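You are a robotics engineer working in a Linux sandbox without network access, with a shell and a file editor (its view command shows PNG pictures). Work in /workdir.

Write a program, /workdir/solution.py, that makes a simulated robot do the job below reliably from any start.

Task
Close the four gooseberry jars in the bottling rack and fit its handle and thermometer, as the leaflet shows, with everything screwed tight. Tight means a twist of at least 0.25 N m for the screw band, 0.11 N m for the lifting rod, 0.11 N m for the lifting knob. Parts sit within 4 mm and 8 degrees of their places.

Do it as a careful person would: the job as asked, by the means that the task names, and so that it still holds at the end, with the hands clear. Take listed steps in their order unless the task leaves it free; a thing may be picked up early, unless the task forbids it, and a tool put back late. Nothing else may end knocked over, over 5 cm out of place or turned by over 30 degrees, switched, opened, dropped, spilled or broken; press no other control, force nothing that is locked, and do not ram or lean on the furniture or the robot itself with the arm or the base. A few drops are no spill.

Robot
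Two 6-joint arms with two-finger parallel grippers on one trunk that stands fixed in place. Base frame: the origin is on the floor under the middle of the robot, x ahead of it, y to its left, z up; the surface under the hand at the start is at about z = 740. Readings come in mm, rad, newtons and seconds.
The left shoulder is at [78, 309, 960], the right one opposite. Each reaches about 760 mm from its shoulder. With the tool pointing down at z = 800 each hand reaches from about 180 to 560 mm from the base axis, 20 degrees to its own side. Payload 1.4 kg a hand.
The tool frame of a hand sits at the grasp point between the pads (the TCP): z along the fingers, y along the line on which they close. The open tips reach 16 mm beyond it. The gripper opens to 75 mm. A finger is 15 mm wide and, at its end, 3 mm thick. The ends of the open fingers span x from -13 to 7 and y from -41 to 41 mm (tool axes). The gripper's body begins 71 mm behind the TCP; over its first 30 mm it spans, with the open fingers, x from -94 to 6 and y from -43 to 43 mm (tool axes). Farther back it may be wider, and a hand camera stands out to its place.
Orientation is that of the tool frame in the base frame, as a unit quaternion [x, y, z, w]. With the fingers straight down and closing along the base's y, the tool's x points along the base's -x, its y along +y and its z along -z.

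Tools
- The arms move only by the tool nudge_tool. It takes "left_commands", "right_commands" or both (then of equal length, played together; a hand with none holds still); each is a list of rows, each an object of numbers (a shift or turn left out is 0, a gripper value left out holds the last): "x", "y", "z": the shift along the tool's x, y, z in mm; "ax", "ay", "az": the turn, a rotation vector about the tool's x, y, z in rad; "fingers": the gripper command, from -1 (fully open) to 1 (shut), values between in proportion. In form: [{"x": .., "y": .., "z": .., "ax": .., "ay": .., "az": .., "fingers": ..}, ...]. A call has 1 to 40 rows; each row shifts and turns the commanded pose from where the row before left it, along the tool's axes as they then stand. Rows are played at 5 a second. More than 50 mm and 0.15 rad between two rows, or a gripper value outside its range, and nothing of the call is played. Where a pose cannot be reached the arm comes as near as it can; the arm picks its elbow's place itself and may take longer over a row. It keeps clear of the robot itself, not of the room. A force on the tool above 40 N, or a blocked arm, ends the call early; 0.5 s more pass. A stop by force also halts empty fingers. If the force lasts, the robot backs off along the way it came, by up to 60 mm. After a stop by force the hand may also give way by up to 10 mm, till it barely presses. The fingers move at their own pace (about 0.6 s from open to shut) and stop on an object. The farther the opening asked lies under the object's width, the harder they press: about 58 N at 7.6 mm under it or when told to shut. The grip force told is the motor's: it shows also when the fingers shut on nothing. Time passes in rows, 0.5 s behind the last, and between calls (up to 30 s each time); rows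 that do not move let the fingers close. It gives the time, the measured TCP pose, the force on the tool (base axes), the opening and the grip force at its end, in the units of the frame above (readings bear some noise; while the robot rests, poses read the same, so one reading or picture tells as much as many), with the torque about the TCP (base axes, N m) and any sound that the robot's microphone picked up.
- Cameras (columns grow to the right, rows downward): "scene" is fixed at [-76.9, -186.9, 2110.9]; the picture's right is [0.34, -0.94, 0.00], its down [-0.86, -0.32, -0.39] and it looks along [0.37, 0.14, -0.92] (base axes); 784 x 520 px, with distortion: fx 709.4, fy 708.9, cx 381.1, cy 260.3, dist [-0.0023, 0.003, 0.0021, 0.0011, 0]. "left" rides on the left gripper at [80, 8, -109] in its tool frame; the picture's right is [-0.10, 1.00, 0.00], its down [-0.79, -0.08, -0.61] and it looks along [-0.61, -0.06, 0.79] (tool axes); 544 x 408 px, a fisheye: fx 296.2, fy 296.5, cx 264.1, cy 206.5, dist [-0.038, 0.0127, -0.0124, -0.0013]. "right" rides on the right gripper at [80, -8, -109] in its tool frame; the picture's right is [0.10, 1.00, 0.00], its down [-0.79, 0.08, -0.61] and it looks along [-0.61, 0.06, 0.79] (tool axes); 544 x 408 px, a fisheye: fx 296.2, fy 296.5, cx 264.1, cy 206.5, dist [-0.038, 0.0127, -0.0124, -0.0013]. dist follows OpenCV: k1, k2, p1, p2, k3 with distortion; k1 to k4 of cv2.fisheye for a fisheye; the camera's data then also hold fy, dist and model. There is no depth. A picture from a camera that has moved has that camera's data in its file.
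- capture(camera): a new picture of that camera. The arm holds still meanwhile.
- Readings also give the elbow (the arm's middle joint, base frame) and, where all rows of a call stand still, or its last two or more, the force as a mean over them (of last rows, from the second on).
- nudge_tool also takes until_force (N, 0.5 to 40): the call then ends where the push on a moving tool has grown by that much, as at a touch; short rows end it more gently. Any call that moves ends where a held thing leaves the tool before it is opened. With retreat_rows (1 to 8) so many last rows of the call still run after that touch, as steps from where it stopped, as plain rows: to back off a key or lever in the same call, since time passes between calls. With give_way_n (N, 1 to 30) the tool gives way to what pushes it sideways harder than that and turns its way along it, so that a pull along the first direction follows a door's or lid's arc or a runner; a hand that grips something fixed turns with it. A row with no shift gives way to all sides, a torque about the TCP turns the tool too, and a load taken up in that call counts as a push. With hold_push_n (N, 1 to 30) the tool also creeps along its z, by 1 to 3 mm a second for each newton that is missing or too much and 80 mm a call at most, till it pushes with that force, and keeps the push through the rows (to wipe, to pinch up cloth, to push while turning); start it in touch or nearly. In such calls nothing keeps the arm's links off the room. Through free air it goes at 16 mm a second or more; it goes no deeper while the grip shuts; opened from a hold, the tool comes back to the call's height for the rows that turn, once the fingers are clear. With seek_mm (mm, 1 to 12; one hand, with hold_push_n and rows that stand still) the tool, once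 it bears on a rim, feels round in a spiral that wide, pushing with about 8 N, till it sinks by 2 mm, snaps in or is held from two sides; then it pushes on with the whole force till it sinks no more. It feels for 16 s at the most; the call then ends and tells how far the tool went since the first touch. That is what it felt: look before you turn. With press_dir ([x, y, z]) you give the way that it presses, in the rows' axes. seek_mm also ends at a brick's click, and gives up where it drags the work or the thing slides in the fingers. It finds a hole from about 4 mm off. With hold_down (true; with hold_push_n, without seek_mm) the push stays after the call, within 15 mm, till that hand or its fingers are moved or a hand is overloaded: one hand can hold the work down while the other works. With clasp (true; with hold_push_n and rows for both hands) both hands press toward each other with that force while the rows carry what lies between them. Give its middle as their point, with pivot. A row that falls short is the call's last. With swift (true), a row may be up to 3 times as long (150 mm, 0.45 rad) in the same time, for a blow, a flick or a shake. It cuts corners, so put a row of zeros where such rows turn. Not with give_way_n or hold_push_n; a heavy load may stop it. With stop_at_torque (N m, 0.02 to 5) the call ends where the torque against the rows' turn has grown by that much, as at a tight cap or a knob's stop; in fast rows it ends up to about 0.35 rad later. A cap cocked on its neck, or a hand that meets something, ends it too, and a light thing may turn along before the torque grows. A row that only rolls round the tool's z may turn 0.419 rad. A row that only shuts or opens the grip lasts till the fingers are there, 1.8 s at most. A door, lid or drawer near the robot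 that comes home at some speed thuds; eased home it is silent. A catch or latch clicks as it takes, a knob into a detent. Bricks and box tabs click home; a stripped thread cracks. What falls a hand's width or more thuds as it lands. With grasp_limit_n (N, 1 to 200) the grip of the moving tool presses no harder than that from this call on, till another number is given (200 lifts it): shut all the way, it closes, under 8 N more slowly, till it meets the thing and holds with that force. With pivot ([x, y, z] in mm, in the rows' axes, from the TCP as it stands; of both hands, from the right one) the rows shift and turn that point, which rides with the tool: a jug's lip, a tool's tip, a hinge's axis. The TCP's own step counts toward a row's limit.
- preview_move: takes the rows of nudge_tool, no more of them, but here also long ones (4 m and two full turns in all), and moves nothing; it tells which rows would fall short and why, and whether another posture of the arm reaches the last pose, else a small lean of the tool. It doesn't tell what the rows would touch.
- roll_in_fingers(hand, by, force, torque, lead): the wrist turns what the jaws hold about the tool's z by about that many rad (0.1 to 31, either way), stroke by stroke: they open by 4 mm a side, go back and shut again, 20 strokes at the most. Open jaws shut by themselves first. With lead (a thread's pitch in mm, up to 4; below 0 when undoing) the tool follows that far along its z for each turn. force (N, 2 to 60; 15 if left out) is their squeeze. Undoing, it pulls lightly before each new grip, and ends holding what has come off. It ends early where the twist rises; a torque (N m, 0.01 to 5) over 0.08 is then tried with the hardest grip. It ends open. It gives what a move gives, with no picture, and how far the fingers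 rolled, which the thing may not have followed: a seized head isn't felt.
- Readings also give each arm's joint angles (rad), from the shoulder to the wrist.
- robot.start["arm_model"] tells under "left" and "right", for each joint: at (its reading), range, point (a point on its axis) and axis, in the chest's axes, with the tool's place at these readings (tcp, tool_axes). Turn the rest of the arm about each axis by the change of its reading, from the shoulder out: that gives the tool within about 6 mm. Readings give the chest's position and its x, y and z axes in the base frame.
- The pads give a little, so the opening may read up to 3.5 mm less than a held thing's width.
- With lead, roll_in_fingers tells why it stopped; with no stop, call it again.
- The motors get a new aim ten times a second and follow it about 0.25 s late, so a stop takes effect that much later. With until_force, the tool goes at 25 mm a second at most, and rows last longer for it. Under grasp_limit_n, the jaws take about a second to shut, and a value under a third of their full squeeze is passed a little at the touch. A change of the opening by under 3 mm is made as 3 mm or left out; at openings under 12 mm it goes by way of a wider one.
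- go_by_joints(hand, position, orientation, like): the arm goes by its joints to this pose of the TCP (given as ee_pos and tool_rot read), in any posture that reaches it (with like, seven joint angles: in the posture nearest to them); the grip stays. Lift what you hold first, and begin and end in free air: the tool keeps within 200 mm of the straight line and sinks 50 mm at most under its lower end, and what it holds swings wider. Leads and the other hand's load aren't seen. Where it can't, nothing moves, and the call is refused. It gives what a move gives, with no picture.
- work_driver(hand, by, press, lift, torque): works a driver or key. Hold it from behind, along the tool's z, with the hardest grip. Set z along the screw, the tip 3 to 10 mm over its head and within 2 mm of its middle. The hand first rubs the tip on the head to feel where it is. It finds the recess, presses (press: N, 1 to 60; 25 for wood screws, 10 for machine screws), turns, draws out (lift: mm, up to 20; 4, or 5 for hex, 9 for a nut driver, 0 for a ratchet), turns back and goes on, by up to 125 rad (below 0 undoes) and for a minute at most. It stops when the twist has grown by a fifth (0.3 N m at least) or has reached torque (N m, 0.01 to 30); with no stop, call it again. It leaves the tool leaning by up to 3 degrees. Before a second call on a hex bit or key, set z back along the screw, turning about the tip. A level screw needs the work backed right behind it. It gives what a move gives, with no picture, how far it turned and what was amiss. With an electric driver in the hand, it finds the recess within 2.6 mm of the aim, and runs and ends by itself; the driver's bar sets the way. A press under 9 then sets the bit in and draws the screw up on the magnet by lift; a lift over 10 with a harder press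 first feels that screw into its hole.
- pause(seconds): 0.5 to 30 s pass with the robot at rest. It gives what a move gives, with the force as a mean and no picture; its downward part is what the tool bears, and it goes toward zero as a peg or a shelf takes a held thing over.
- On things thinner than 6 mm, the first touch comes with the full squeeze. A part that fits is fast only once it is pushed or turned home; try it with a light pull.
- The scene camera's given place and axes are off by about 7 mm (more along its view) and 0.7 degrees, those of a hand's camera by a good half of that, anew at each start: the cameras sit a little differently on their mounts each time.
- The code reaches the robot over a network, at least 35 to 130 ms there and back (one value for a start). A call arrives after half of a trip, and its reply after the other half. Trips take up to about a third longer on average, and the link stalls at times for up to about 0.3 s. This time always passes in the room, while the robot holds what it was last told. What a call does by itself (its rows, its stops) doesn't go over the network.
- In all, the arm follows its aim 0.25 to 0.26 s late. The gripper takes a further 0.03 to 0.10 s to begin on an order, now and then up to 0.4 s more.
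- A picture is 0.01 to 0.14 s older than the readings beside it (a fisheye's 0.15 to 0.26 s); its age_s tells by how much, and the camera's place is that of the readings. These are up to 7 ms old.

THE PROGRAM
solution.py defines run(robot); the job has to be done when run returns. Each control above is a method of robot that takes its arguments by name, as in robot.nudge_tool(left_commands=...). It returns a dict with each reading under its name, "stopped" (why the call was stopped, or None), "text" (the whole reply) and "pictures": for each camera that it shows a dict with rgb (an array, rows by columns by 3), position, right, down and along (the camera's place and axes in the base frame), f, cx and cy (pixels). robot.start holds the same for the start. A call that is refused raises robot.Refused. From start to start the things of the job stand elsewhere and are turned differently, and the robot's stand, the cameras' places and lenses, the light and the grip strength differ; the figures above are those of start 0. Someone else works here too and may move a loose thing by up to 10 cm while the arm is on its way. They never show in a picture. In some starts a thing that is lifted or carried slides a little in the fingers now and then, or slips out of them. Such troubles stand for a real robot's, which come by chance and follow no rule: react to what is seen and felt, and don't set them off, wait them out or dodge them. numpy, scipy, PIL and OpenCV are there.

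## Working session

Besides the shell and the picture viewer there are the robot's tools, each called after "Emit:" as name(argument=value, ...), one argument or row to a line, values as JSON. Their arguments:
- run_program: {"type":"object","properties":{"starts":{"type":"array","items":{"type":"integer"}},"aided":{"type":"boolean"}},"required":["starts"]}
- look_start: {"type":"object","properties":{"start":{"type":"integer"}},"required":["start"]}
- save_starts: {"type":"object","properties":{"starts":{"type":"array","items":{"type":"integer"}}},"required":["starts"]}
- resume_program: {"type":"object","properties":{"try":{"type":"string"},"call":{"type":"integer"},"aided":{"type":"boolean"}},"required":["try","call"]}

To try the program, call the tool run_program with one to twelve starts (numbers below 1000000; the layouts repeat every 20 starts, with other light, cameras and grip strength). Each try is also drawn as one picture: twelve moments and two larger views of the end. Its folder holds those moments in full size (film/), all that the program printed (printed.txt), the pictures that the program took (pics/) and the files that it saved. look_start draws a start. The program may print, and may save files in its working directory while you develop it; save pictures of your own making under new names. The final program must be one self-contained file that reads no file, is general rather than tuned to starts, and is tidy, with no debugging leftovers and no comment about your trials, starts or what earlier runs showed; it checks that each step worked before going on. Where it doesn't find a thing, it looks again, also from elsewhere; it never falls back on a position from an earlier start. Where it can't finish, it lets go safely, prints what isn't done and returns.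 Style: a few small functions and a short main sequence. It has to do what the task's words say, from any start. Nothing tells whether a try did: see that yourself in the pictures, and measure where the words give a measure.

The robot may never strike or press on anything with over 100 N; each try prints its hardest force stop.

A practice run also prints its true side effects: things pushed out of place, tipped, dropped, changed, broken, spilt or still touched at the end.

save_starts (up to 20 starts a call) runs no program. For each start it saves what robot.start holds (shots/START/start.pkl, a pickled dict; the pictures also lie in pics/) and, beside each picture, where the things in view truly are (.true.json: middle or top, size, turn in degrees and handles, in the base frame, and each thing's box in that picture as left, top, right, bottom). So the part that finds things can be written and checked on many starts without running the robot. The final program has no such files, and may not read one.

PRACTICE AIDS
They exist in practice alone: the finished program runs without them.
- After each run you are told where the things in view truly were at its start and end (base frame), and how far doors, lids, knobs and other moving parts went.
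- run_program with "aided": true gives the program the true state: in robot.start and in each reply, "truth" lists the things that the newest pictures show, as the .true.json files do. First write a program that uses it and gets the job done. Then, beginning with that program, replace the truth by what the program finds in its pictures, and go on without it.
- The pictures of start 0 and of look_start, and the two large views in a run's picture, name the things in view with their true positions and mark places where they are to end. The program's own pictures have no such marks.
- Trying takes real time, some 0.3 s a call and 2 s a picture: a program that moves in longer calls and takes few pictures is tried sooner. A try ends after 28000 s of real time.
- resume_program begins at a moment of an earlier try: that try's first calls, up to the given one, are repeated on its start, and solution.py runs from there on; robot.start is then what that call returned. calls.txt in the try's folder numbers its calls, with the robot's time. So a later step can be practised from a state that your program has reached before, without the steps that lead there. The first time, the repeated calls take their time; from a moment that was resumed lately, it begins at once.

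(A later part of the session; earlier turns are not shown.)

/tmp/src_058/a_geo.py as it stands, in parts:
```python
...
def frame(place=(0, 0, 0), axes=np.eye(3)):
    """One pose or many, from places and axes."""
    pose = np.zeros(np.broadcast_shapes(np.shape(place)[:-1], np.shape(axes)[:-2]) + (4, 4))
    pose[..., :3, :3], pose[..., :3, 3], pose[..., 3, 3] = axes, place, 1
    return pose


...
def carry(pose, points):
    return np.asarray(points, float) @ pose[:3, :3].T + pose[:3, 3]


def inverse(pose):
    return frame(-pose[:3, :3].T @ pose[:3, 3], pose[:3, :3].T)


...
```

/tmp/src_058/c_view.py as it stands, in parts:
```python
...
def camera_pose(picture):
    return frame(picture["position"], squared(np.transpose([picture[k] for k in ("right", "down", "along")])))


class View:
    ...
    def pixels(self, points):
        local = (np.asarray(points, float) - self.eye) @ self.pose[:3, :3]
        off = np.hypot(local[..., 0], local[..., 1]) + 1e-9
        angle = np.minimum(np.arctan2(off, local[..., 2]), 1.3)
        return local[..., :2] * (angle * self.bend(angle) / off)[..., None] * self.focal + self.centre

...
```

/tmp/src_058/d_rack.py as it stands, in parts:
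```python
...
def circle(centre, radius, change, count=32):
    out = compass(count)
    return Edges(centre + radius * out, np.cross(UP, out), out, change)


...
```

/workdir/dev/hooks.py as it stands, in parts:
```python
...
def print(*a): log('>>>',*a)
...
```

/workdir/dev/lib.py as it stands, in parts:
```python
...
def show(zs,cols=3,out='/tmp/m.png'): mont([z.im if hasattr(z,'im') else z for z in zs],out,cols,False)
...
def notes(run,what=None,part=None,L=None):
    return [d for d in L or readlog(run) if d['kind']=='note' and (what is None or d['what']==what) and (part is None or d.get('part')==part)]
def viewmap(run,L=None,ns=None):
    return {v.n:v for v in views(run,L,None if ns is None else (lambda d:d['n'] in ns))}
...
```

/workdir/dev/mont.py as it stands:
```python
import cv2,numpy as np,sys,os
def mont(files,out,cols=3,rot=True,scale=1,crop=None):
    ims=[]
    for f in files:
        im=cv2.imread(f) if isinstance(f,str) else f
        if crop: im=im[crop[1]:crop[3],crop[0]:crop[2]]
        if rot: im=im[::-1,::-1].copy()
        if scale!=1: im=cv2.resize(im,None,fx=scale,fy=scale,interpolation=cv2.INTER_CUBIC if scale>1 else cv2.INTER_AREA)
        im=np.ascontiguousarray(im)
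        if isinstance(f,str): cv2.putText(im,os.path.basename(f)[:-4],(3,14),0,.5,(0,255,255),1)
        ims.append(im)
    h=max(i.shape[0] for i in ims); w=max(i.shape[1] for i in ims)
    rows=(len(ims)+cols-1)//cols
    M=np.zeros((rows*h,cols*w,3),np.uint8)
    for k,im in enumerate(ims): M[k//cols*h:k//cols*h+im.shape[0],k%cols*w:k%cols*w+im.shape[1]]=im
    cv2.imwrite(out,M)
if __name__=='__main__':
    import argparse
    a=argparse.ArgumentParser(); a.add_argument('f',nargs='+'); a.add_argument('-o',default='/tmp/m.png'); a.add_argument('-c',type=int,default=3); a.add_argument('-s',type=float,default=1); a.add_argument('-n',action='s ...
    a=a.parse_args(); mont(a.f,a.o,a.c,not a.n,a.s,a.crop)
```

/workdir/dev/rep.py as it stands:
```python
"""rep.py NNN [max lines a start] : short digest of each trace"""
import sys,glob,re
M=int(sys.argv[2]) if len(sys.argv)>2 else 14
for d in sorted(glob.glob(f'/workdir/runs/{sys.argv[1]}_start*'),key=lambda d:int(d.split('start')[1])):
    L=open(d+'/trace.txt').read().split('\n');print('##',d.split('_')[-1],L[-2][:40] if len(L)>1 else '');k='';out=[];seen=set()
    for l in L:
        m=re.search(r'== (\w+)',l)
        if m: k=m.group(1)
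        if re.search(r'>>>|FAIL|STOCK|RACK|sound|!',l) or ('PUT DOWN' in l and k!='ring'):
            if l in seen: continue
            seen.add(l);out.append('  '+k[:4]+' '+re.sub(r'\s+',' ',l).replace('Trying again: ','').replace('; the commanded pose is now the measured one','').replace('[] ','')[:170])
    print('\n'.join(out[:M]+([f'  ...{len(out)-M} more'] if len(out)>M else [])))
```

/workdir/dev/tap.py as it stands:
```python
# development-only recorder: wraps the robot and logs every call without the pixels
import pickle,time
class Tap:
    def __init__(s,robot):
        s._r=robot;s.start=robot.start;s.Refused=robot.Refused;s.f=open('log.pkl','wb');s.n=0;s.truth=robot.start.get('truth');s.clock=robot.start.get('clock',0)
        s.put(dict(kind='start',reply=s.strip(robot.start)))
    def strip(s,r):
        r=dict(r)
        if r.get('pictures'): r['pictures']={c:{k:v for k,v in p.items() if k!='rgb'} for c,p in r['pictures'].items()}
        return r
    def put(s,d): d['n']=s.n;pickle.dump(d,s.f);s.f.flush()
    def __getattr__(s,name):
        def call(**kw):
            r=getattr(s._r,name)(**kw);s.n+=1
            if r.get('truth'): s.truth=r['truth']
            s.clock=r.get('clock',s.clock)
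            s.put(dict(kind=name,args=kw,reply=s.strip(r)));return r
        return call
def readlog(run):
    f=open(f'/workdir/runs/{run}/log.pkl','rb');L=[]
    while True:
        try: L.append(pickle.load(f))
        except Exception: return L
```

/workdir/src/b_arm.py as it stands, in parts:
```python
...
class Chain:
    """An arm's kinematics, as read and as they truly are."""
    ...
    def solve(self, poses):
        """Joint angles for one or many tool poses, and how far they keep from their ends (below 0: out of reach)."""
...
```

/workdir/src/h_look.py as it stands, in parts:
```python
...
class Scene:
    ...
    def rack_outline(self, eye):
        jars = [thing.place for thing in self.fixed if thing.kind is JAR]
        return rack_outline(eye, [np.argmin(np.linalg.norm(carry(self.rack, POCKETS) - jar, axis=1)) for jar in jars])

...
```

View /tmp/m.png

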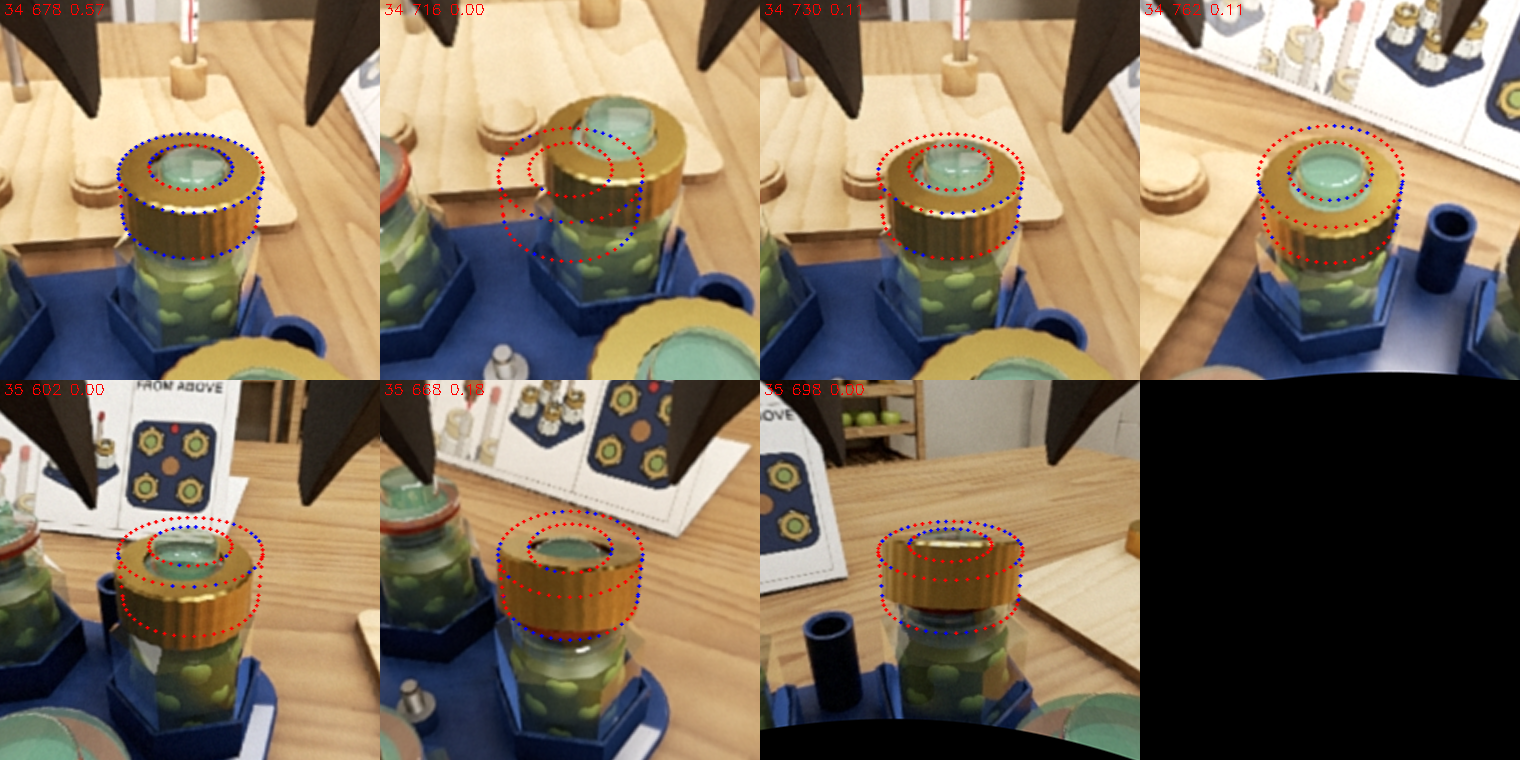

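```bash
cd /workdir && cat > /tmp/a.py <<'E'
from lib import *
run='059_start34';L=readlog(run)
ch=Chain(L[0]['reply'],'right')
for d in L:
    if 708<=d['n']<=718 and d['kind'] in('nudge_tool','capture'):
        r=d['reply']
        if d['kind']=='capture':
            p=r['pictures']['right'];P=camera_pose(p)@inverse(ch.mount);print(d['n'],'cap',P[:3,3],ch.solve(P)[0],p.get('age_s'))
        else:
            print(d['n'],round(r['clock'],1),len(d['args']['right_commands']),r['right_ee_pos'],np.array(r['right_joint angles']),r['right_gripper_width'],r['stopped'],r['right_contact_force'])
E
dev/py /tmp/a.py; grep -n "" runs/059_start35/trace.txt | sed -n '238,296p' | cut -c1-200
```

```text
708 1164.5 2 [585.0, -118.2, 838.6] [ 0.27  1.    0.    0.93  0.87  1.13 -1.09] 65.9 None [-2.2, 0.2, 0.7]
709 1166.3 2 [584.6, -117.9, 838.4] [ 0.27  1.01  0.    0.91  0.89  1.13 -1.09] 49.7 None [-1.3, 0.4, 0.0]
710 1167.3 15 [582.3, -114.9, 839.2] [ 0.28  0.96  0.    1.    0.8   1.15 -1.01] 49.4 stopped in row 3 (right hand): the torque grew by the amount asked; the commanded pose is now the measured one [-2.6, 0.2, -2.2]
711 1168.4 2 [581.5, -113.4, 840.8] [ 0.28  0.97  0.    0.98  0.83  1.15 -1.01] 66.4 None [3.2, 0.6, 0.8]
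712 1169.4 1 [584.9, -117.7, 838.7] [ 0.27  1.03  0.    0.88  0.91  1.13 -1.1 ] 66.4 None [-7.2, -1.6, 0.1]
713 1170.7 3 [584.6, -117.5, 839.7] [ 0.27  1.04  0.    0.83  0.95  1.13 -1.1 ] 70.2 None [-1.7, 0.3, -0.7]
714 1171.9 2 [585.1, -118.5, 856.8] [ 0.27  1.05  0.    0.75  1.04  1.13 -1.1 ] 70.2 None [-7.7, -0.6, -1.6]
715 1174.5 10 [584.4, -120.5, 895.5] [ 0.27  1.13  0.    0.44  1.28  1.13 -1.11] 70.2 None [-5.8, -1.0, -1.5]
716 cap [ 585.68 -121.17  895.17] [ 0.26  1.14  0.42  1.29  1.13 -1.11] 0.185
717 1178.2 14 [564.0, -174.4, 903.4] [ 0.32  1.07  0.    0.51  1.39  1.58 -1.06] 75.1 None [4.7, 1.8, -1.0]
718 cap [ 564.78 -175.26  903.58] [ 0.32  1.08  0.5   1.39  1.58 -1.06] 0.168
238: 590   972   aim [556.5   7.  812.3] [0. 0. 0.] share 0.22
239: 594   976    press 4 from [-1.4 -1.  11.6] to [-0.9 -0.7  7.9] F [1.2 1.1 2.3] w 50.9
240: 595   978    press -3 from [-0.9 -0.7  7.9] to [ 0.2 -0.1  3. ] F [0.4 0.2 1.3] w 50.7
241: 599   982   seated 0.26 [-3.8 -3.9 -0. ] truth[556.0, 8.0, 817.0]806.0 y-130.0 t0
242: 599   982   stroke l pitch 35 n 13
243: 602   992   seated 0.00 [-0.9 -0.1 -0.4] truth[556.0, 8.0, 817.0]806.0 y-130.0 t0
244: 602   992   strokes 
245: 602   992 >>> Trying again: the band does not seem to sit right.
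246: 606   996   RACK found [ 4.6 -0.6 -0. ][-0.  -0.   0.5] [np.float64(0.97), np.float64(0.4), np.float64(0.96), np.float64(0.75)]
247: 611  1009 inspect band r [554.8   5.1 807.1] lean 1.4 yaw 0 moved [-6.3 -1.8 -5.3] score 0.55 elbow 0.77 0.93 truth[556.0, 8.0, 817.0]806.0 y-130.0 t0
248: 611  1009   leg r hold 0 cost 1.1 to [561.5   6.7 812.3]
249: 613  1011   refine [-0.1 -0.  -0. ][-0.2  0.1  0. ] score 0.27 share 0.57 truth[556.0, 8.0, 817.0]806.0 y-130.0 t0
250: 613  1011   refine [-1.3  1.2 -0.6][-0.  0.  0.] score 0.32 share 0.65 truth[556.0, 8.0, 817.0]806.0 y-130.0 t0
251: 617  1016   at r pitch 30 [ 0.   0.1 -0.1][-0.2 -0.  -0.1] F [-0.1  0.1  0.9]
252: 619  1018   load w 51.1 pad [-4.   0.1  7. ] [-1.   0.1 -0.6][-0.   0.7  0. ] share 0.59 truth[555.0, 9.0, 819.0]808.0 y-131.0 t0
253: 623  1021   load w 51.1 pad [-5.2  0.2  6.5] [-1.2  0.1 -0.5][ 0.   1.2 -0. ] share 0.48 truth[562.0, 8.0, 866.0]855.0 y-126.0 t1
254: 623  1021   rack [0.1 0.7 0.1][-0. -0.  0.] share 0.54 count 15
255: 623  1021   aim [561.5   6.7 812.3] [-0. -0. -0.] share 0.22
256: 627  1026    press 4 from [-0.1 -1.2 13.6] to [ 1.  -0.3 11.4] F [1.8 1.  4.1] w 51.1
257: 631  1030    press 4 from [-1.8  0.6 15.7] to [ 0.3  2.  11.7] F [-0.2 -0.4  2. ] w 51.1
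258: 635  1035    press 4 from [-0.7  0.5 14.1] to [ 2.2  2.3 11.5] F [1.  1.  3.2] w 51.1
259: 639  1039    press 4 from [ 0.4 -0.5 17.3] to [ 2.2  0.6 11.7] F [0.4 0.5 2.5] w 51.1
260: 643  1044    press 4 from [ 0.2 -0.1 17.6] to [ 3.   2.2 11.4] F [1.2 0.1 2.2] w 51.1
261: 647  1048    press 4 from [-0.3  0.5 19.4] to [ 3.5  1.7 11.1] F [0.2 0.6 2.3] w 51.1
262: 651  1052    press 4 from [-0.  -1.7 14.9] to [ 1.3  0.9 10.5] F [-1.1 -0.9  1.2] w 51.1
263: 655  1057    press 4 from [ 0.2  0.9 17.9] to [ 2.9  2.2 11.1] F [1.1 0.2 2. ] w 51.1
264: 659  1062    press 4 from [ 0.9 -1.1 17.6] to [ 2.7  2.3 10.8] F [-1.2 -0.6  2.7] w 51.1
265: 663  1066    press 4 from [-1.7 -0.2 13.9] to [-1.4  0.4  6.5] F [0.8 1.2 3.8] w 51.1
266: 664  1067    press -3 from [-1.4  0.4  6.5] to [-1.5  0.4  5.9] F [0.3 0.3 3.7] w 51.1
267: 668  1071   seated 0.18 [0.6 2.4 0.4] truth[559.0, 9.0, 824.0]800.0 y-123.0 t22
268: 668  1071 >>> Trying again: the band does not seem to sit right.
269: 673  1081   RACK found [-4.9  0.4  0. ][ 0.   0.  -0.4] [np.float64(0.97), np.float64(0.38), np.float64(0.24), np.float64(0.57)]
270: 677  1086 inspect band l [554.6   8.7 813. ] lean 22.3 yaw -12 moved [ 3.8  3.6 -0.5] score 0.59 elbow 1.00 0.91 truth[559.0, 9.0, 824.0]800.0 y-123.0 t22
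271: 677  1086   leg l hold 0 cost 1.8 to [556.1   6.9 812.4]
272: 679  1090   refine [ 0.  -0.1 -0.2][-0.1  0.   0.1] score 0.26 share 0.76 truth[559.0, 9.0, 824.0]800.0 y-123.0 t22
273: 679  1090   refine [-0.3  0.1 -0.1][-0. -0.  0.] score 0.34 share 0.75 truth[559.0, 9.0, 824.0]800.0 y-123.0 t22
274: 683  1094   at l pitch 45 [ 1.  -0.3 -0.2][-0.2 -0.1  0.1] F [ 5.6 -2.4  0.3]
275: 685  1096   load w 50.6 pad [-1.6  0.1  6.9] [-0.4  0.1 -0.6][ 0.1 -0.3 -0. ] share 0.56 truth[559.0, 11.0, 825.0]802.0 y-120.0 t21
276: 689  1100   load w 50.6 pad [-1.5  0.2  6.5] [ 0.1  0.1 -0.4][ 0.1 -0.3 -0.1] share 0.78 truth[554.0, 7.0, 865.0]854.0 y-136.0 t1
277: 689  1100   rack [-0.8  0.6 -0.1][ 0.  0. -0.] share 0.67 count 4
278: 689  1100   aim [556.1   6.9 812.4] [-0.  0. -0.] share 0.25
279: 693  1105    press 4 from [-1.4  0.3 14.4] to [0.8 0.1 7.4] F [-0.3  0.7  2.1] w 50.6
280: 694  1107    press -3 from [0.8 0.1 7.4] to [ 2.5 -0.7  4.8] F [-1.2  0.7  2.6] w 50.2
281: 698  1110   seated 0.00 [-1.7  1.5 -0.7] truth[558.0, 6.0, 823.0]803.0 y-133.0 t19
282: 698  1110 >>> Trying again: the band does not seem to sit right.
283: 702  1115   RACK found [ 0.  -0.3 -0. ][-0.   0.  -0.1] [np.float64(0.4), np.float64(0.91), np.float64(0.42), np.float64(0.58)]
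284: 706  1121 inspect band l [554.2   8.8 812.2] lean 19.3 yaw 1 moved [ 2.3 -0.4 -1. ] score 0.5 elbow 1.02 0.90 truth[558.0, 6.0, 823.0]803.0 y-133.0 t19
285: 706  1121   leg r hold 0 cost 1.5 to [556.1   6.5 812.4]
286: 709  1130   refine [ 0.4 -2.8  0.4][0.  0.2 0. ] score 0.35 share 0.73 truth[558.0, 6.0, 823.0]803.0 y-133.0 t19
287: 709  1130   refine [-0. -0.  0.][ 0.  0. -0.] score 0.35 share 0.73 truth[558.0, 6.0, 823.0]803.0 y-133.0 t19
288: 716  1138   at r pitch 40 [-1.1  0.5 -3.3][0.  0.3 0.2] F [0.8 0.9 1.2]
289: 718  1140   load w 50.5 pad [-0.3  0.1 12.4] [-0.3  0.1 -0.2][-0.1 -0.1  0. ] share 0.25 truth[559.0, 5.0, 826.0]806.0 y-133.0 t19
290: 722  1144   load w 50.6 pad [-1.   0.1 12.1] [-0.6  0.  -0.3][-0.   0.8  0. ] share 0.21 truth[555.0, 7.0, 865.0]854.0 y-107.0 t2
291: 722  1144   rack [-1.3 -0.5 -0.5][-0.   0.   0.2] share 0.91 count 21
292: 722  1144   aim [556.5   6.7 812.5] [0.4 0.2 0.1] share 0.31
293: 726  1148    press 4 from [-1.2 -0.2 15.4] to [ 1.3  2.  10.2] F [-1.2 -0.6  2.1] w 50.4
294: 730  1153    press 4 from [ 0.6  0.9 18.6] to [-0.6  0.   6.2] F [-0.1  0.4  0.7] w 50.4
295: 731  1154    press -3 from [-0.6  0.   6.2] to [ 0.3 -0.  -1.5] F [1.  0.7 0.6] w 50.4
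296: 735  1158   seated 0.56 [-1.3 -1.3 -0.4] truth[556.0, 7.0, 823.0]812.0 y-106.0 t0
```

```bash
cd /workdir && cat > /tmp/a.py <<'E'
from lib import *
run='059_start34';L=readlog(run);V=viewmap(run,L,[678,716,718,720,724])
S=[d for d in notes(run,'state',L=L) if d['n']<=716][-1]
ims=[]
for n,v in V.items():
    im=np.ascontiguousarray(v.raw[...,::-1]).copy()
    e=rack_outline(carry(inverse(S['rack']),v.eye),range(4))
    for p in v.pixels(carry(S['rack'],e.points)): cv2.circle(im,tuple(np.int32(p).tolist()),1,(0,0,255),-1)
    cv2.putText(im,str(n),(3,14),0,.5,(0,0,255),1);ims.append(im)
show(ims[:4],2)
E
dev/py /tmp/a.py
```

```text
(no output)
```

View /tmp/m.png

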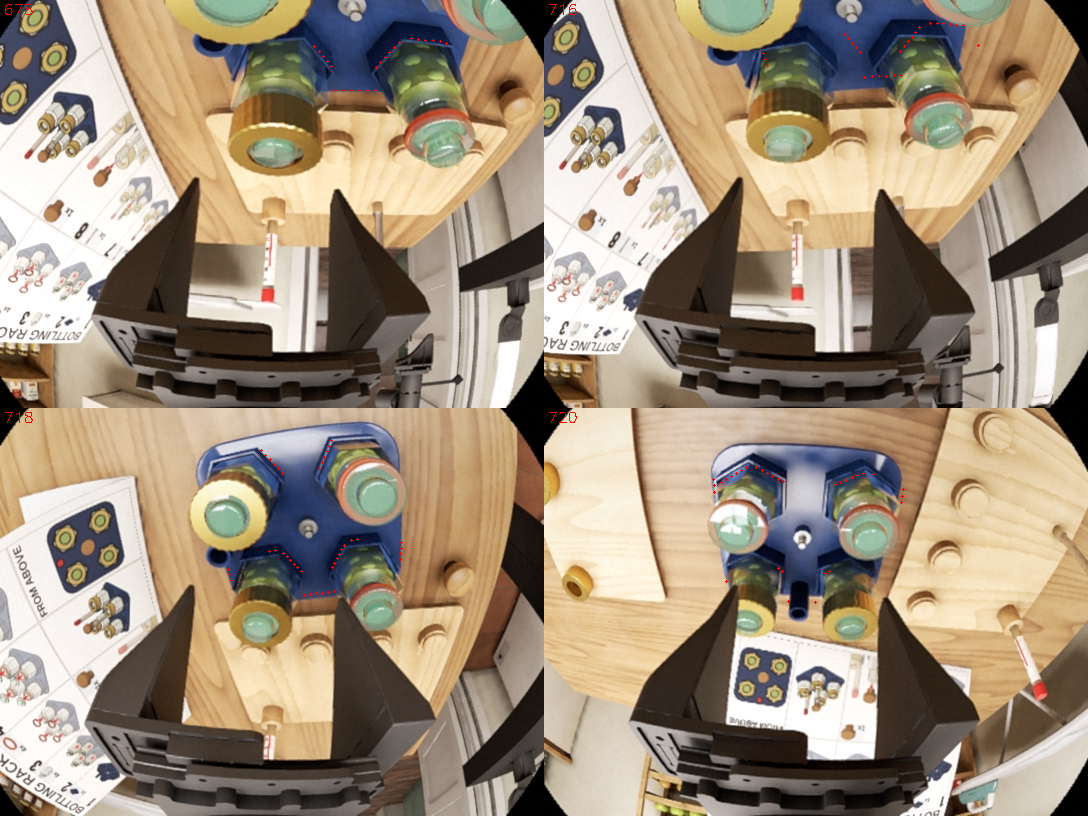

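```bash
cd /workdir && cat > /tmp/a.py <<'E'
from lib import *
R=[]
for d in sorted(glob.glob('/workdir/runs/059_*')):
    run=os.path.basename(d);L=readlog(run);CH={h:Chain(L[0]['reply'],h) for h in('left','right')};last=None;sh={}
    for x in L:
        if x['kind']=='note' and x['what']=='seated': sh[x['views'][0]]=x['score']
    for x in L:
        if x['kind']=='nudge_tool': last=x['reply']
        if x['kind']=='capture' and last:
            h=list(x['reply']['pictures'])[0];P=camera_pose(x['reply']['pictures'][h])@inverse(CH[h].mount)
            R.append((np.linalg.norm(P[:3,3]-last[h+'_ee_pos']),CH[h].solve(P)[0][2],sh.get(x['n'],np.nan),int(run.split('start')[1]),x['n']))
R=np.array(R);print(len(R),x['reply'].keys())
for a,b in((0,.5),(.5,.6),(.6,.7),(.7,.87),(.87,1.1),(1.1,3)):
    m=(R[:,1]>a)&(R[:,1]<=b);print(a,b,m.sum(),np.percentile(R[m,0],[25,50,75,90,97,100]))
print(R[np.argsort(-R[:,0])[:25]])
E
dev/py /tmp/a.py
```

```text
3729 dict_keys(['stopped', 'text', 'clock', 'left_ee_pos', 'left_tool_rot', 'left_contact_force', 'left_ft_torque', 'left_gripper_width', 'left_grasp_force', 'left_joint angles', 'left_elbow', 'right_ee_pos', 'right_tool_rot', 'right_contact_force', 'right_ft_torque', 'right_gripper_width', 'right_grasp_force', 'right_joint angles', 'right_elbow', "right joints allow a turn about the tool's z of", 'chest position', 'chest axes', 'truth', 'pictures'])
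0 0.5 7 [1.37 1.48 1.5  1.52 1.53 1.53]
0.5 0.6 20 [0.59 1.22 1.4  1.52 1.66 1.81]
0.6 0.7 42 [0.58 0.85 1.08 1.42 1.99 2.24]
0.7 0.87 240 [0.53 0.77 1.09 1.38 1.78 2.99]
0.87 1.1 641 [0.49 0.69 1.07 1.5  1.91 3.48]
1.1 3 2779 [0.42 0.61 0.88 1.22 1.76 8.36]
[[   8.36    1.73     nan   30.    167.  ]
 [   3.77    1.21     nan   34.    720.  ]
 [   3.48    0.96     nan   31.    620.  ]
 [   3.4     1.94     nan   35.     56.  ]
 [   3.19    1.17     nan   53.    384.  ]
 [   3.09    0.88     nan   35.     60.  ]
 [   3.04    1.19     nan   34.   2473.  ]
 [   2.99    1.1      nan   34.   2812.  ]
 [   2.99    0.86     nan   35.     64.  ]
 [   2.83    1.61     nan   35.     66.  ]
 [   2.68    1.88     nan   31.    643.  ]
 [   2.64    1.36     nan   26.     31.  ]
 [   2.5     1.25     nan   31.    592.  ]
 [   2.48    2.59     nan   30.   1226.  ]
 [   2.48    0.92    0.49   31.    979.  ]
 [   2.47    1.27     nan   30.     64.  ]
 [   2.46    2.47     nan   20.     62.  ]
 [   2.46    0.85    0.46   53.    677.  ]
 [   2.43    1.6     0.51   30.    796.  ]
 [   2.42    2.28     nan   30.     56.  ]
 [   2.41    1.05    0.33   30.   1057.  ]
 [   2.34    1.37     nan   30.     31.  ]
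 [   2.34    2.51     nan   26.     27.  ]
 [   2.33    2.34     nan   20.     56.  ]
 [   2.33    2.59     nan   30.   1220.  ]]
```

```bash
cd /workdir && cat > /tmp/a.py <<'E'
from lib import *
np.set_printoptions(precision=3)
run='059_start34';L=readlog(run)
ch=Chain(L[0]['reply'],'right')
for d in L:
    if (676<=d['n']<=679 or 714<=d['n']<=716 or 729<=d['n']<=730) and d['kind'] in('nudge_tool','capture'):
        r=d['reply']
        if d['kind']=='capture':
            p=r['pictures']['right'];P=camera_pose(p)@inverse(ch.mount);print(d['n'],'cap',r['clock'],P[:3,3],ch.solve(P)[0],r.get('right_joint angles'),r.get('right_ee_pos'),p.get('age_s'))
        else:
            print(d['n'],round(r['clock'],1),len(d['args']['right_commands']),r['right_ee_pos'],np.array(r['right_joint angles']),ch.solve(frame(r['right_ee_pos'],Rotation.from_quat(r['right_tool_rot']).as_matrix()))[0])
            if d['n']==715: print([{k:round(v,3) for k,v in x.items()} for x in d['args']['right_commands']]);print(r['text'])
E
dev/py /tmp/a.py
```

```text
Traceback (most recent call last):
  File "/tmp/a.py", line 9, in <module>
    p=r['pictures']['right'];P=camera_pose(p)@inverse(ch.mount);print(d['n'],'cap',r['clock'],P[:3,3],ch.solve(P)[0],r.get('right_joint angles'),r.get('right_ee_pos'),p.get('age_s'))
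                                                                                   ~^^^^^^^^^
KeyError: 'clock'
```

```bash
cd /workdir && sed -i "s/'cap',r\['clock'\],/'cap',list(r),/" /tmp/a.py && dev/py /tmp/a.py
```

```text
676 cap ['stopped', 'text', 'taken', 'truth', 'pictures'] [ 581.962 -115.647  895.855] [ 0.351  0.934  0.827  0.911  1.601 -0.025] None None 0.173
677 1103.8 12 [587.8, -115.7, 874.4] [ 0.272  0.988  0.     0.815  0.981  1.131 -1.084] [ 0.273  0.986  0.82   0.975  1.132 -1.081]
678 cap ['stopped', 'text', 'taken', 'truth', 'pictures'] [ 588.997 -116.292  874.031] [ 0.271  0.994  0.805  0.983  1.131 -1.085] None None 0.167
679 1105.1 2 [585.7, -116.8, 857.0] [ 0.272  1.     0.     0.855  0.942  1.131 -1.086] [ 0.271  0.999  0.86   0.94   1.13  -1.084]
714 1171.9 2 [585.1, -118.5, 856.8] [ 0.269  1.054  0.     0.747  1.038  1.129 -1.1  ] [ 0.269  1.054  0.749  1.036  1.129 -1.099]
715 1174.5 10 [584.4, -120.5, 895.5] [ 0.265  1.131  0.     0.442  1.283  1.127 -1.108] [ 0.266  1.128  0.448  1.279  1.128 -1.11 ]
[{'x': -4.861, 'y': -0.619, 'z': -11.152, 'ax': -0.014, 'ay': 0.005, 'az': 0.006}, {'x': -5.57, 'y': -0.693, 'z': -10.17, 'ax': 0.0, 'ay': 0.0, 'az': -0.0}, {'x': -5.508, 'y': -0.588, 'z': -10.149, 'ax': -0.0, 'ay': 0.0, 'az': 0.0}, {'x': 0.0}, {'x': 0.0}, {'x': 0.0}, {'x': 0.0}, {'x': 0.0}, {'x': 0.0}, {'x': 0.0}]
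clock: 1174.5
left_ee_pos: [228.3, 473.4, 974.3]
left_tool_rot: [-0.166, 0.986, -0.005, -0.033]
left_contact_force: [0.6, -0.7, 0.0]
left_mean force: [0.16, 0.0, -0.21]
left_ft_torque: [0.01, 0.01, 0.0]
left_gripper_width: 37.5
left_grasp_force: 0.1
left_joint angles: [-0.714, 0.091, 0.0, 1.765, 1.346, 1.597, -0.38]
left_elbow: [93.0, 329.2, 1222.9]
right_ee_pos: [584.4, -120.5, 895.5]
right_tool_rot: [-0.637, 0.726, 0.141, 0.216]
right_contact_force: [-5.8, -1.0, -1.5]
right_mean force: [-5.68, -1.46, -0.89]
right_ft_torque: [-0.02, -0.01, 0.01]
right_gripper_width: 70.2
right_grasp_force: 0.0
right_joint angles: [0.265, 1.131, 0.0, 0.442, 1.283, 1.127, -1.108]
right_elbow: [310.0, -232.0, 1073.0]
right joints allow a turn about the tool's z of: [0.0, -0.873]
chest position: [0.0, -0.1, 960.2]
chest axes: [[1.0, 0.0, 0.0], [0.0, 1.0, 0.0], [0.0, 0.0, 1.0]]
716 cap ['stopped', 'text', 'taken', 'truth', 'pictures'] [ 585.681 -121.173  895.174] [ 0.264  1.144  0.417  1.294  1.129 -1.11 ] None None 0.185
729 1201.1 16 [586.3, -116.1, 870.8] [ 0.272  1.04   0.     0.721  1.061  1.129 -1.105] [ 0.272  1.041  0.72   1.062  1.127 -1.106]
730 cap ['stopped', 'text', 'taken', 'truth', 'pictures'] [ 587.506 -116.427  870.41 ] [ 0.272  1.048  0.711  1.064  1.129 -1.105] None None 0.167
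```

```bash
cd /workdir && f(){ awk -v a=$2 -v b=$3 '$1>=a && $1<=b' runs/059_start$1/trace.txt | sed 's/np.float64//g; s/  */ /g' | cut -c1-170; echo; }; python dev/rep.py 059 60 | grep -v "ring\|band" | grep -v "^  lid" | head -70
```

```text
## start20 1140  1881 end cpu 158
  jar  123 257 inspect FAIL jar [ 252.4 -187.5 770.1] [0.08, array([ 250.7, -156.1, 789.3]), 26] 
  jar  123 257 >>> the jar is not where it was.
  jar  132 270 >>> the left hand cannot reach [234. 107. 975.].
  jar  140 280 >>> the left hand cannot reach [234. 107. 975.].
  jar  148 291 >>> the left hand cannot reach [234. 107. 975.].
  jar  156 302 >>> the left hand cannot reach [234. 107. 975.].
  jar  164 312 >>> the left hand cannot reach [234. 107. 975.].
  jar  172 322 >>> the left hand cannot reach [234. 107. 975.].
  jar  180 333 >>> the left hand cannot reach [234. 107. 975.].
  jar  188 343 >>> the left hand cannot reach [234. 107. 975.].
  jar  196 353 >>> the left hand cannot reach [234. 107. 975.].
  jar  204 364 >>> the left hand cannot reach [234. 107. 975.].
  jar  212 374 >>> the left hand cannot reach [234. 107. 975.].
  jar  220 384 >>> the left hand cannot reach [234. 107. 975.].
  jar  228 395 >>> the left hand cannot reach [234. 107. 975.].
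  jar  236 405 >>> the left hand cannot reach [234. 107. 975.].
  jar  244 416 >>> the left hand cannot reach [234. 107. 975.].
  jar  252 426 >>> the left hand cannot reach [234. 107. 975.].
  jar  260 436 >>> the left hand cannot reach [234. 107. 975.].
  jar  268 447 >>> the left hand cannot reach [234. 107. 975.].
  jar  276 457 >>> the left hand cannot reach [234. 107. 975.].
  jar  276 457 FAILED a jar could not be fitted
  jar  284 467 >>> the left hand cannot reach [234. 107. 975.].
  jar  292 478 >>> the left hand cannot reach [234. 107. 975.].
  jar  300 488 >>> the left hand cannot reach [234. 107. 975.].
  jar  308 498 >>> the left hand cannot reach [234. 107. 975.].
  jar  316 509 >>> the left hand cannot reach [234. 107. 975.].
  jar  324 519 >>> the left hand cannot reach [234. 107. 975.].
  jar  332 529 >>> the left hand cannot reach [234. 107. 975.].
  jar  340 540 >>> the left hand cannot reach [234. 107. 975.].
  jar  348 550 >>> the left hand cannot reach [234. 107. 975.].
  jar  356 560 >>> the left hand cannot reach [234. 107. 975.].
  jar  364 570 >>> the left hand cannot reach [234. 107. 975.].
  jar  372 581 >>> the left hand cannot reach [234. 107. 975.].
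  jar  380 591 >>> the left hand cannot reach [234. 107. 975.].
  jar  388 602 >>> the left hand cannot reach [234. 107. 975.].
  jar  396 612 >>> the left hand cannot reach [234. 107. 975.].
  jar  404 622 >>> the left hand cannot reach [234. 107. 975.].
  jar  412 632 >>> the left hand cannot reach [234. 107. 975.].
  jar  420 643 >>> the left hand cannot reach [234. 107. 975.].
  jar  428 653 >>> the left hand cannot reach [234. 107. 975.].
  jar  436 664 >>> the left hand cannot reach [234. 107. 975.].
  jar  436 664 FAILED a jar could not be fitted
  rod  871 1333 >>> the rod does not go in.
  rod  881 1346 PUT DOWN rod [300.1 -59.5 851.3] lean 0
  knob 1139 1877 >>> All done.
## start22 1402  2478 end cpu 392
  jar  124 264 >>> the jar is no longer under the hand.
  jar  128 280 inspect FAIL jar [ 592.2 -269.3 763.5] [0.1, array([ 636.7, -245.2, 795.9]), 80] 
  jar  128 280 >>> the jar is not where it was.
  jar  161 319 STOCK jar(643,-245,89)
  jar  183 395 PUT DOWN jar [ 379.8 -299.7 779.2] lean 1
  knob 1401 2474 >>> All done.
## start26 1135  2088 end cpu 309
  knob 1006 1789 PUT DOWN knob [360.3 461.9 774.4] lean 105
  knob 1134 2085 >>> All done.
## start27 1320  2213 end cpu 243
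  jar  93 221 PUT DOWN jar [359.9 81.5 775.3] lean 0
  knob 1064 1784 >>> the knob is no longer under the hand.
  knob 1068 1790 inspect FAIL knob [499.4 387.1 769.8] [0.15, array([472.2, 394.5, 734.8]), 75] 
  knob 1068 1790 >>> the knob is not where it was.
  knob 1172 1918 >>> the knob does not go in.
  knob 1181 1934 PUT DOWN knob [358.4 138.3 764.5] lean 90
  knob 1319 2209 >>> All done.
## start30 1377  2497 end cpu 433
  jar  171 317 RACK found [ 0.2 -0.4 0. ][ 0. 0. -0.3] [np.float64(0.95), np.float64(0.45), np.float64(0.32), np.float64(0.72)]
  rod  990 1670 >>> the rod does not go in.
  rod  998 1681 PUT DOWN rod [440.4 219.9 860.2] lean 0
  knob 1157 2047 PUT DOWN knob [342.6 403.1 761.7] lean 105
```

```bash
cd /workdir && f(){ awk -v a=$2 -v b=$3 '$1>=a && $1<=b' runs/059_start$1/trace.txt | sed 's/np.float64//g; s/  */ /g' | cut -c1-150; echo; }; f 20 800 935; f 30 920 1050; f 27 1100 1175
```

```text
 802 1238 seated 0.46 [-2.5 1.5 -0.9] truth[514.0, -82.0, 819.0]748.0 y-114.0 t0
 802 1238 == rod cpu 148
 806 1246 inspect rod l [360.6 240.6 749.9] lean 0.0 yaw -0 moved [ 1. 0.8 -0.9] score 0.39 elbow 1.76 1.77 
 806 1246 leg l hold 0 cost 0.9 to [440.4 -71.6 767. ]
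 808 1249 refine [0. 0. 0.2][-0. -0. -0.] score 0.26 share 0.72 
 808 1249 refine [0.1 0. 0. ][-0. 0. -0.] score 0.26 share 0.71 
 812 1253 at l pitch 25 [ 0.5 -0.5 0.3][ 0.1 -0.2 -0.2] F [-0.7 1. 0.7]
 814 1255 load w 19.1 pad [-0.2 0.1 9.6] [-0.5 0.1 -0.2][-0.4 -0. 0.2] share 0.69 
 818 1263 load w 19.1 pad [-0.6 0. 9.5] [-0.4 -0. -0.1][ 0.1 -0.6 -0. ] share 0.67 
 818 1263 rack [ 2. -3.1 0.1][0. 0. 0.] share 0.74 count 50
 818 1263 aim [442.1 -74.4 767.4] [ 1.7 -2.8 0.4] share 0.71
 822 1270 press -2 from [-0.7 1.3 8. ] to [-0.1 -0.7 5.3] F [-1.7 1.7 0.5] w 19.1
 826 1275 press -2 from [-0.1 -2.1 12.9] to [ 1.6 -1.5 5. ] F [ 2. -1.4 1.1] w 19.1
 830 1280 press -2 from [ 0.5 0. 12.2] to [ 1.3 -0.5 5.2] F [ 1. -1.2 -0.5] w 19.1
 834 1285 press -2 from [ 0.9 -0.5 13.4] to [ 0.8 -0.2 4.7] F [-0.1 -0.4 2.1] w 19.1
 838 1290 press -2 from [ 1.5 -1. 11. ] to [ 0.8 -1.2 4.8] F [ 1.4 -0.4 1.2] w 19.1
 842 1296 press -2 from [ 0.2 0.3 10.1] to [0.2 0.3 4.5] F [ 1.5 -1.5 1.7] w 19.1
 846 1300 press -2 from [ 0.9 0.2 12.3] to [ 0.6 -1.6 4.2] F [-0.3 2.5 -0.4] w 19.1
 850 1306 press -2 from [-2. -0.1 9.8] to [-1.3 1.4 2.4] F [-2.8 3.4 0.8] w 19.1
 854 1311 press -2 from [-1. 0.6 8. ] to [-0.6 -2.2 4.7] F [ 1.5 -1.2 -0.8] w 19.1
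 858 1317 press -2 from [ 0.8 -0.1 13.2] to [0.7 0.2 4.4] F [ 1. -0.4 2.3] w 19.1
 862 1322 press -2 from [0.5 0.7 9.2] to [ 0.8 -0.8 2.7] F [-0.3 -0.3 -0.8] w 19.1
 866 1327 press -2 from [-0.3 -0.2 11.7] to [ 0.5 -1.1 4.3] F [-0.6 1. 0.8] w 19.1
 870 1332 press -2 from [ 0.4 0.2 11.5] to [ 1.6 -0.9 4.6] F [1. 0.4 0. ] w 19.1
 871 1333 >>> Trying again: the rod does not go in.
 873 1336 load w 19.1 pad [-0.5 0. 9.3] [ 0.1 -0. -0.2][ 0.4 1.3 -0.2] share 0.61 
 876 1340 press -5 from [ 0.9 -1. 10.8] to [-0.1 0.3 -4.4] F [ 0.6 -0.4 -0.6] w 19.1
 877 1341 press -10 from [-0.1 0.3 -4.4] to [ 0.6 -0.2 -8.5] F [-0.4 -0.4 -0.6] w 19.1
 878 1343 press -15 from [ 0.6 -0.2 -8.5] to [ 0.1 0.5 -10.7] F [-0.9 0.4 2.2] w 19.1
 881 1346 PUT DOWN rod [300.1 -59.5 851.3] lean 0
 886 1359 inspect rod r [300.3 -59.9 740.5] lean 0.0 yaw 0 moved [ 0.2 -0.4 1.2] score 0.3 elbow 1.67 1.69 
 886 1359 leg r hold 0 cost 0.1 to [442.1 -74.4 767.4]
 888 1362 refine [ 0.2 -0.2 0.4][ 0. 0. -0.] score 0.13 share 0.54 
 888 1362 refine [ 0.1 -0.7 -0. ][ 0. 0. -0.] score 0.14 share 0.54 
 892 1366 at r pitch 10 [ 0.3 -0. 0. ][-0.3 0. -0. ] F [-0.5 0.5 0.8]
 894 1368 load w 19.1 pad [-0.4 0. 9.2] [-0.2 0. -0.3][-0.5 0.2 0.1] share 0.65 
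 898 1372 load w 19.1 pad [-0.4 0.1 9.1] [-0. 0.1 -0.1][ 0. 0. -0.] share 0.73 
 898 1372 rack [ 1.2 0.5 -0.1][ 0. 0. -0.2] share 0.84 count 77
 898 1372 aim [441.6 -71.1 766.9] [ 1.1 0.5 -0.1] share 0.84
 902 1378 press -2 from [ 0.9 -0. 9. ] to [ 1.6 -0.2 5.4] F [1.6 2.3 3.9] w 19.1
 906 1382 press -2 from [ 1.6 0.5 12.7] to [0.4 0.7 5.5] F [1.7 0.4 4.1] w 19.1
 910 1386 press -2 from [ 0.2 0.7 10.3] to [-0.2 -0.4 -0.6] F [0.7 1.1 1.2] w 19.1
 911 1388 press -3 from [-0.2 -0.4 -0.6] to [-0. -0.5 -0.6] F [-0.4 -0.6 0.5] w 19.1
 915 1391 seated 0.36 [-1.7 -0.2 -0.2] 
 915 1391 stroke r pitch 15 n 20
 917 1395 seated 0.39 [-0.9 -0.3 -0.1] 

 920 1578 seated 0.47 [-1.7 1.7 -0.1] truth[524.0, -39.0, 819.0]748.0 y-128.0 t0
 920 1578 == rod cpu 260
 924 1586 inspect rod l [406.5 296.7 749.4] lean 0.0 yaw -0 moved [ 1.3 -1.2 -0.7] score 0.32 elbow 1.54 1.69 
 924 1586 leg l hold 0 cost 0.4 to [442.9 -23.7 767. ]
 926 1589 refine [-0.1 -0.2 -0.4][-0. 0. -0.] score 0.20 share 0.51 
 926 1589 refine [ 0.1 -1.2 0.1][-0. 0. -0.] score 0.24 share 0.71 
 931 1594 at l pitch 15 [-0. 0.2 -0.7][ 0. 0.2 -0.1] F [ 1.6 -0.1 -0.6]
 933 1596 load w 19.0 pad [ 0.4 -0.1 10.8] [ 0.1 -0.1 0.2][ 0. 0.3 -0. ] share 0.67 
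 937 1604 load w 19.0 pad [ 0.4 -0. 11.1] [-0. 0.1 0.2][ 0. -0.6 -0. ] share 0.72 
 937 1604 rack [ 0.5 0.8 -0.2][-0. 0. 0.2] share 0.97 count 45
 937 1604 aim [443.2 -22.9 766.8] [ 0.4 0.8 -0.2] share 0.97
 941 1611 press -2 from [-3.5 1.6 7.4] to [-3.9 2. 6.1] F [ 3. -3.9 4. ] w 19.0
 945 1615 press -2 from [-1.8 2.7 6.7] to [-2.9 3.3 5.6] F [-1.2 1.7 1.4] w 19.0
 949 1620 press -2 from [-2.3 2.5 6.8] to [-3. 2.8 5.9] F [ 1.2 -1.7 4.1] w 19.0
 953 1625 press -2 from [-2.4 2.4 6.3] to [-2.8 3.3 5.6] F [ 0.6 -0.8 2.8] w 19.0
 957 1630 press -2 from [-3.4 4.1 6.4] to [-4.2 4.4 5.8] F [ 0.8 -0.9 3.1] w 19.0
 961 1635 press -2 from [-2.7 2.3 6.8] to [-2.9 2.6 5.7] F [ 0.5 -0.1 2.4] w 19.0
 965 1639 press -2 from [-2.1 1.6 6.5] to [-3. 1.6 5.9] F [ 3.7 -3.8 4. ] w 19.0
 969 1644 press -2 from [-4.3 2.4 6.4] to [-4.9 2.8 5.1] F [ 0.4 -1.7 3.2] w 19.0
 973 1649 press -2 from [-2.7 3.6 6.4] to [-3.8 3.4 5.6] F [ 1.6 -0.9 3. ] w 19.0
 977 1654 press -2 from [-3.7 3.7 6.2] to [-3.9 3.9 4.8] F [-1.8 0.6 4.2] w 19.0
 981 1659 press -2 from [-2.3 2.3 6.3] to [-2.6 2.7 5.6] F [ 1.5 -0.9 2.7] w 19.0
 985 1664 press -2 from [-3.1 2.2 5.6] to [-3.8 3. 4.5] F [ 1.7 -1. 5.2] w 19.0
 989 1669 press -2 from [-4.1 4.3 5.4] to [-5.1 4.6 5. ] F [ 1. -0.2 4.1] w 19.0
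 990 1670 >>> Trying again: the rod does not go in.
 992 1674 load w 19.0 pad [-0.1 -0.2 10.7] [-0.5 -0.1 -0.4][ 0.2 -0.2 -0. ] share 0.74 
 995 1678 press -5 from [1.4 0.7 7. ] to [ 0.3 -0.1 -1.8] F [ 2.1 -0.1 2.9] w 19.0
 998 1681 PUT DOWN rod [440.4 219.9 860.2] lean 0
1002 1688 inspect rod l [439.4 220.7 750. ] lean 0.0 yaw 0 moved [-1. 0.8 1.8] score 0.32 elbow 1.47 1.46 
1002 1688 leg l hold 0 cost 0.4 to [443.2 -22.9 766.8]
1004 1691 refine [ 0. 0.3 -0.2][-0. 0. 0.] score 0.22 share 0.61 
1004 1691 refine [-0.2 0.2 -0.1][-0. 0. 0.] score 0.24 share 0.74 
1011 1698 at l pitch 15 [ 0.4 -0.3 1.1][ 0.3 -0.3 0. ] F [ 0.6 -0.3 0. ]
1013 1700 load w 19.0 pad [ 2. -0.1 12.6] [ 0.2 -0.1 0. ][ 0.6 0.5 -0.2] share 0.72 
1017 1708 load w 19.0 pad [ 2.2 -0.1 12.9] [0.1 0. 0.3][ 0. -0.2 -0. ] share 0.71 
1017 1708 rack [-0.4 0.3 -0. ][0. 0. 0.1] share 0.98 count 53
1017 1708 aim [442.5 -23.4 767. ] [-0.3 0.3 -0. ] share 0.98
1021 1714 press -2 from [-3.6 2.2 8. ] to [-4.1 2.6 6.1] F [-0.5 -0.8 4.5] w 19.0
1025 1719 press -2 from [-2.7 2.3 7.1] to [-2.9 2.4 5.8] F [ 1.6 -2.1 6.9] w 19.0
1029 1724 press -2 from [-2. 2.9 7.4] to [-2.8 3.7 6.2] F [ 1.2 -1.6 4.3] w 19.0
1033 1728 press -2 from [-2.2 2.5 7. ] to [-2.6 2.9 5.8] F [-0.8 0.7 3.7] w 19.0
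1037 1733 press -2 from [-3.8 3.2 7.1] to [-4.8 3.8 6.4] F [ 0. -1.3 3.3] w 19.0
1041 1737 press -2 from [-1.4 2.4 6.9] to [-2.1 2.9 5.7] F [-0.1 -0.7 3.7] w 19.0
1045 1741 press -2 from [-1.6 1.4 7.2] to [-1.9 1.7 6.5] F [ 1.2 -1.7 2.9] w 19.0
1049 1746 press -2 from [-2.3 1.5 6.7] to [-2.3 2.2 0.6] F [ 1.3 -1.4 0.5] w 19.0
1050 1748 press -3 from [-2.3 2.2 0.6] to [-2.4 2.3 0.5] F [ 0.7 -0.1 0.2] w 19.0

1104 1836 inspect knob l [445.5 350.5 765.6] lean 80.6 yaw 3 moved [-1. -0.1 2. ] score 0.33 elbow 1.60 1.37 
1104 1836 leg l hold 0 cost 3.6 to [505.5 66.1 875.5]
1106 1841 refine [ 0.3 0.2 -0.3][ 0.1 -0.4 0.9] score 0.26 share 0.43 
1106 1841 refine [ 0. -0.3 0.1][ 0. -0. 0.] score 0.24 share 0.43 
1113 1848 at l pitch 60 [-1.7 1.3 5.5][0.2 0.5 0.6] F [0.9 3.6 6.7]
1115 1850 load w 36.5 pad [-2.8 -0. 13.4] [-0.5 -0. -0.4][ 0. 0.2 -0.1] share 0.26 
1119 1859 load w 36.5 pad [-2.9 -0.1 13.3] [-0.1 -0.1 -0.1][ 0. 0.1 -0.1] share 0.23 
1119 1859 rack [0. 0. 0.][0. 0. 0.] share 0.00 count 0
1119 1859 aim [505.3 66.5 875.3] [-0.2 0.4 -0.2] share 0.65
1123 1864 press -3 from [ 0.7 -1.4 9.8] to [ 2.3 -2.1 2.6] F [-0.4 0.4 0.7] w 36.5
1127 1868 press -3 from [ 1.7 -0.3 9.9] to [1. 0.1 1.1] F [-2.6 1.1 2.5] w 36.5
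1131 1872 press -3 from [ 1. -0.2 11.2] to [ 1.2 -0.9 1. ] F [-0.1 0.3 2. ] w 36.5
1135 1877 press -3 from [-1.4 -1.2 9.7] to [ 2.7 -2.6 1.6] F [0.2 0.3 3.1] w 36.5
1139 1882 press -3 from [ 0.6 -0.5 10.8] to [ 2.3 -1.4 2.3] F [-0.5 0.1 1.9] w 36.5
1143 1886 press -3 from [ 0.1 -0.3 10.5] to [ 0.1 -1.7 1.3] F [-1.6 1.6 2.4] w 36.5
1147 1890 press -3 from [-0.3 -0.3 9.6] to [ 2. -1.2 0.7] F [ 0.6 -0.1 1.6] w 36.5
1151 1895 press -3 from [ 0.3 0.2 12.5] to [ 0.7 -1.7 2. ] F [0. 1.8 1.9] w 36.5
1155 1900 press -3 from [-1.3 -0.1 9.5] to [ 1.8 -2.4 3. ] F [-0.2 0.4 1.8] w 36.5
1159 1904 press -3 from [ 0.6 -0.4 9.3] to [ 0.1 -1. 1.7] F [-1.9 0.6 1.7] w 36.5
1163 1908 press -3 from [ 0.8 -1. 11.2] to [ 1.8 -1.5 0.7] F [-1.6 0.9 0.9] w 36.5
1167 1913 press -3 from [-0.3 -0.2 9.3] to [ 2.5 -1.5 2.3] F [0.3 0.2 0.5] w 36.5
1171 1917 press -3 from [ 1.1 -0.4 10.7] to [ 2.6 -1.6 2.7] F [-0.1 -0.6 1.3] w 36.5
1172 1918 >>> Trying again: the knob does not go in.
1174 1925 load w 36.5 pad [-3. -0.2 13.2] [-0.1 -0.1 -0.1][ 0. 0.2 -0. ] share 0.26 
```

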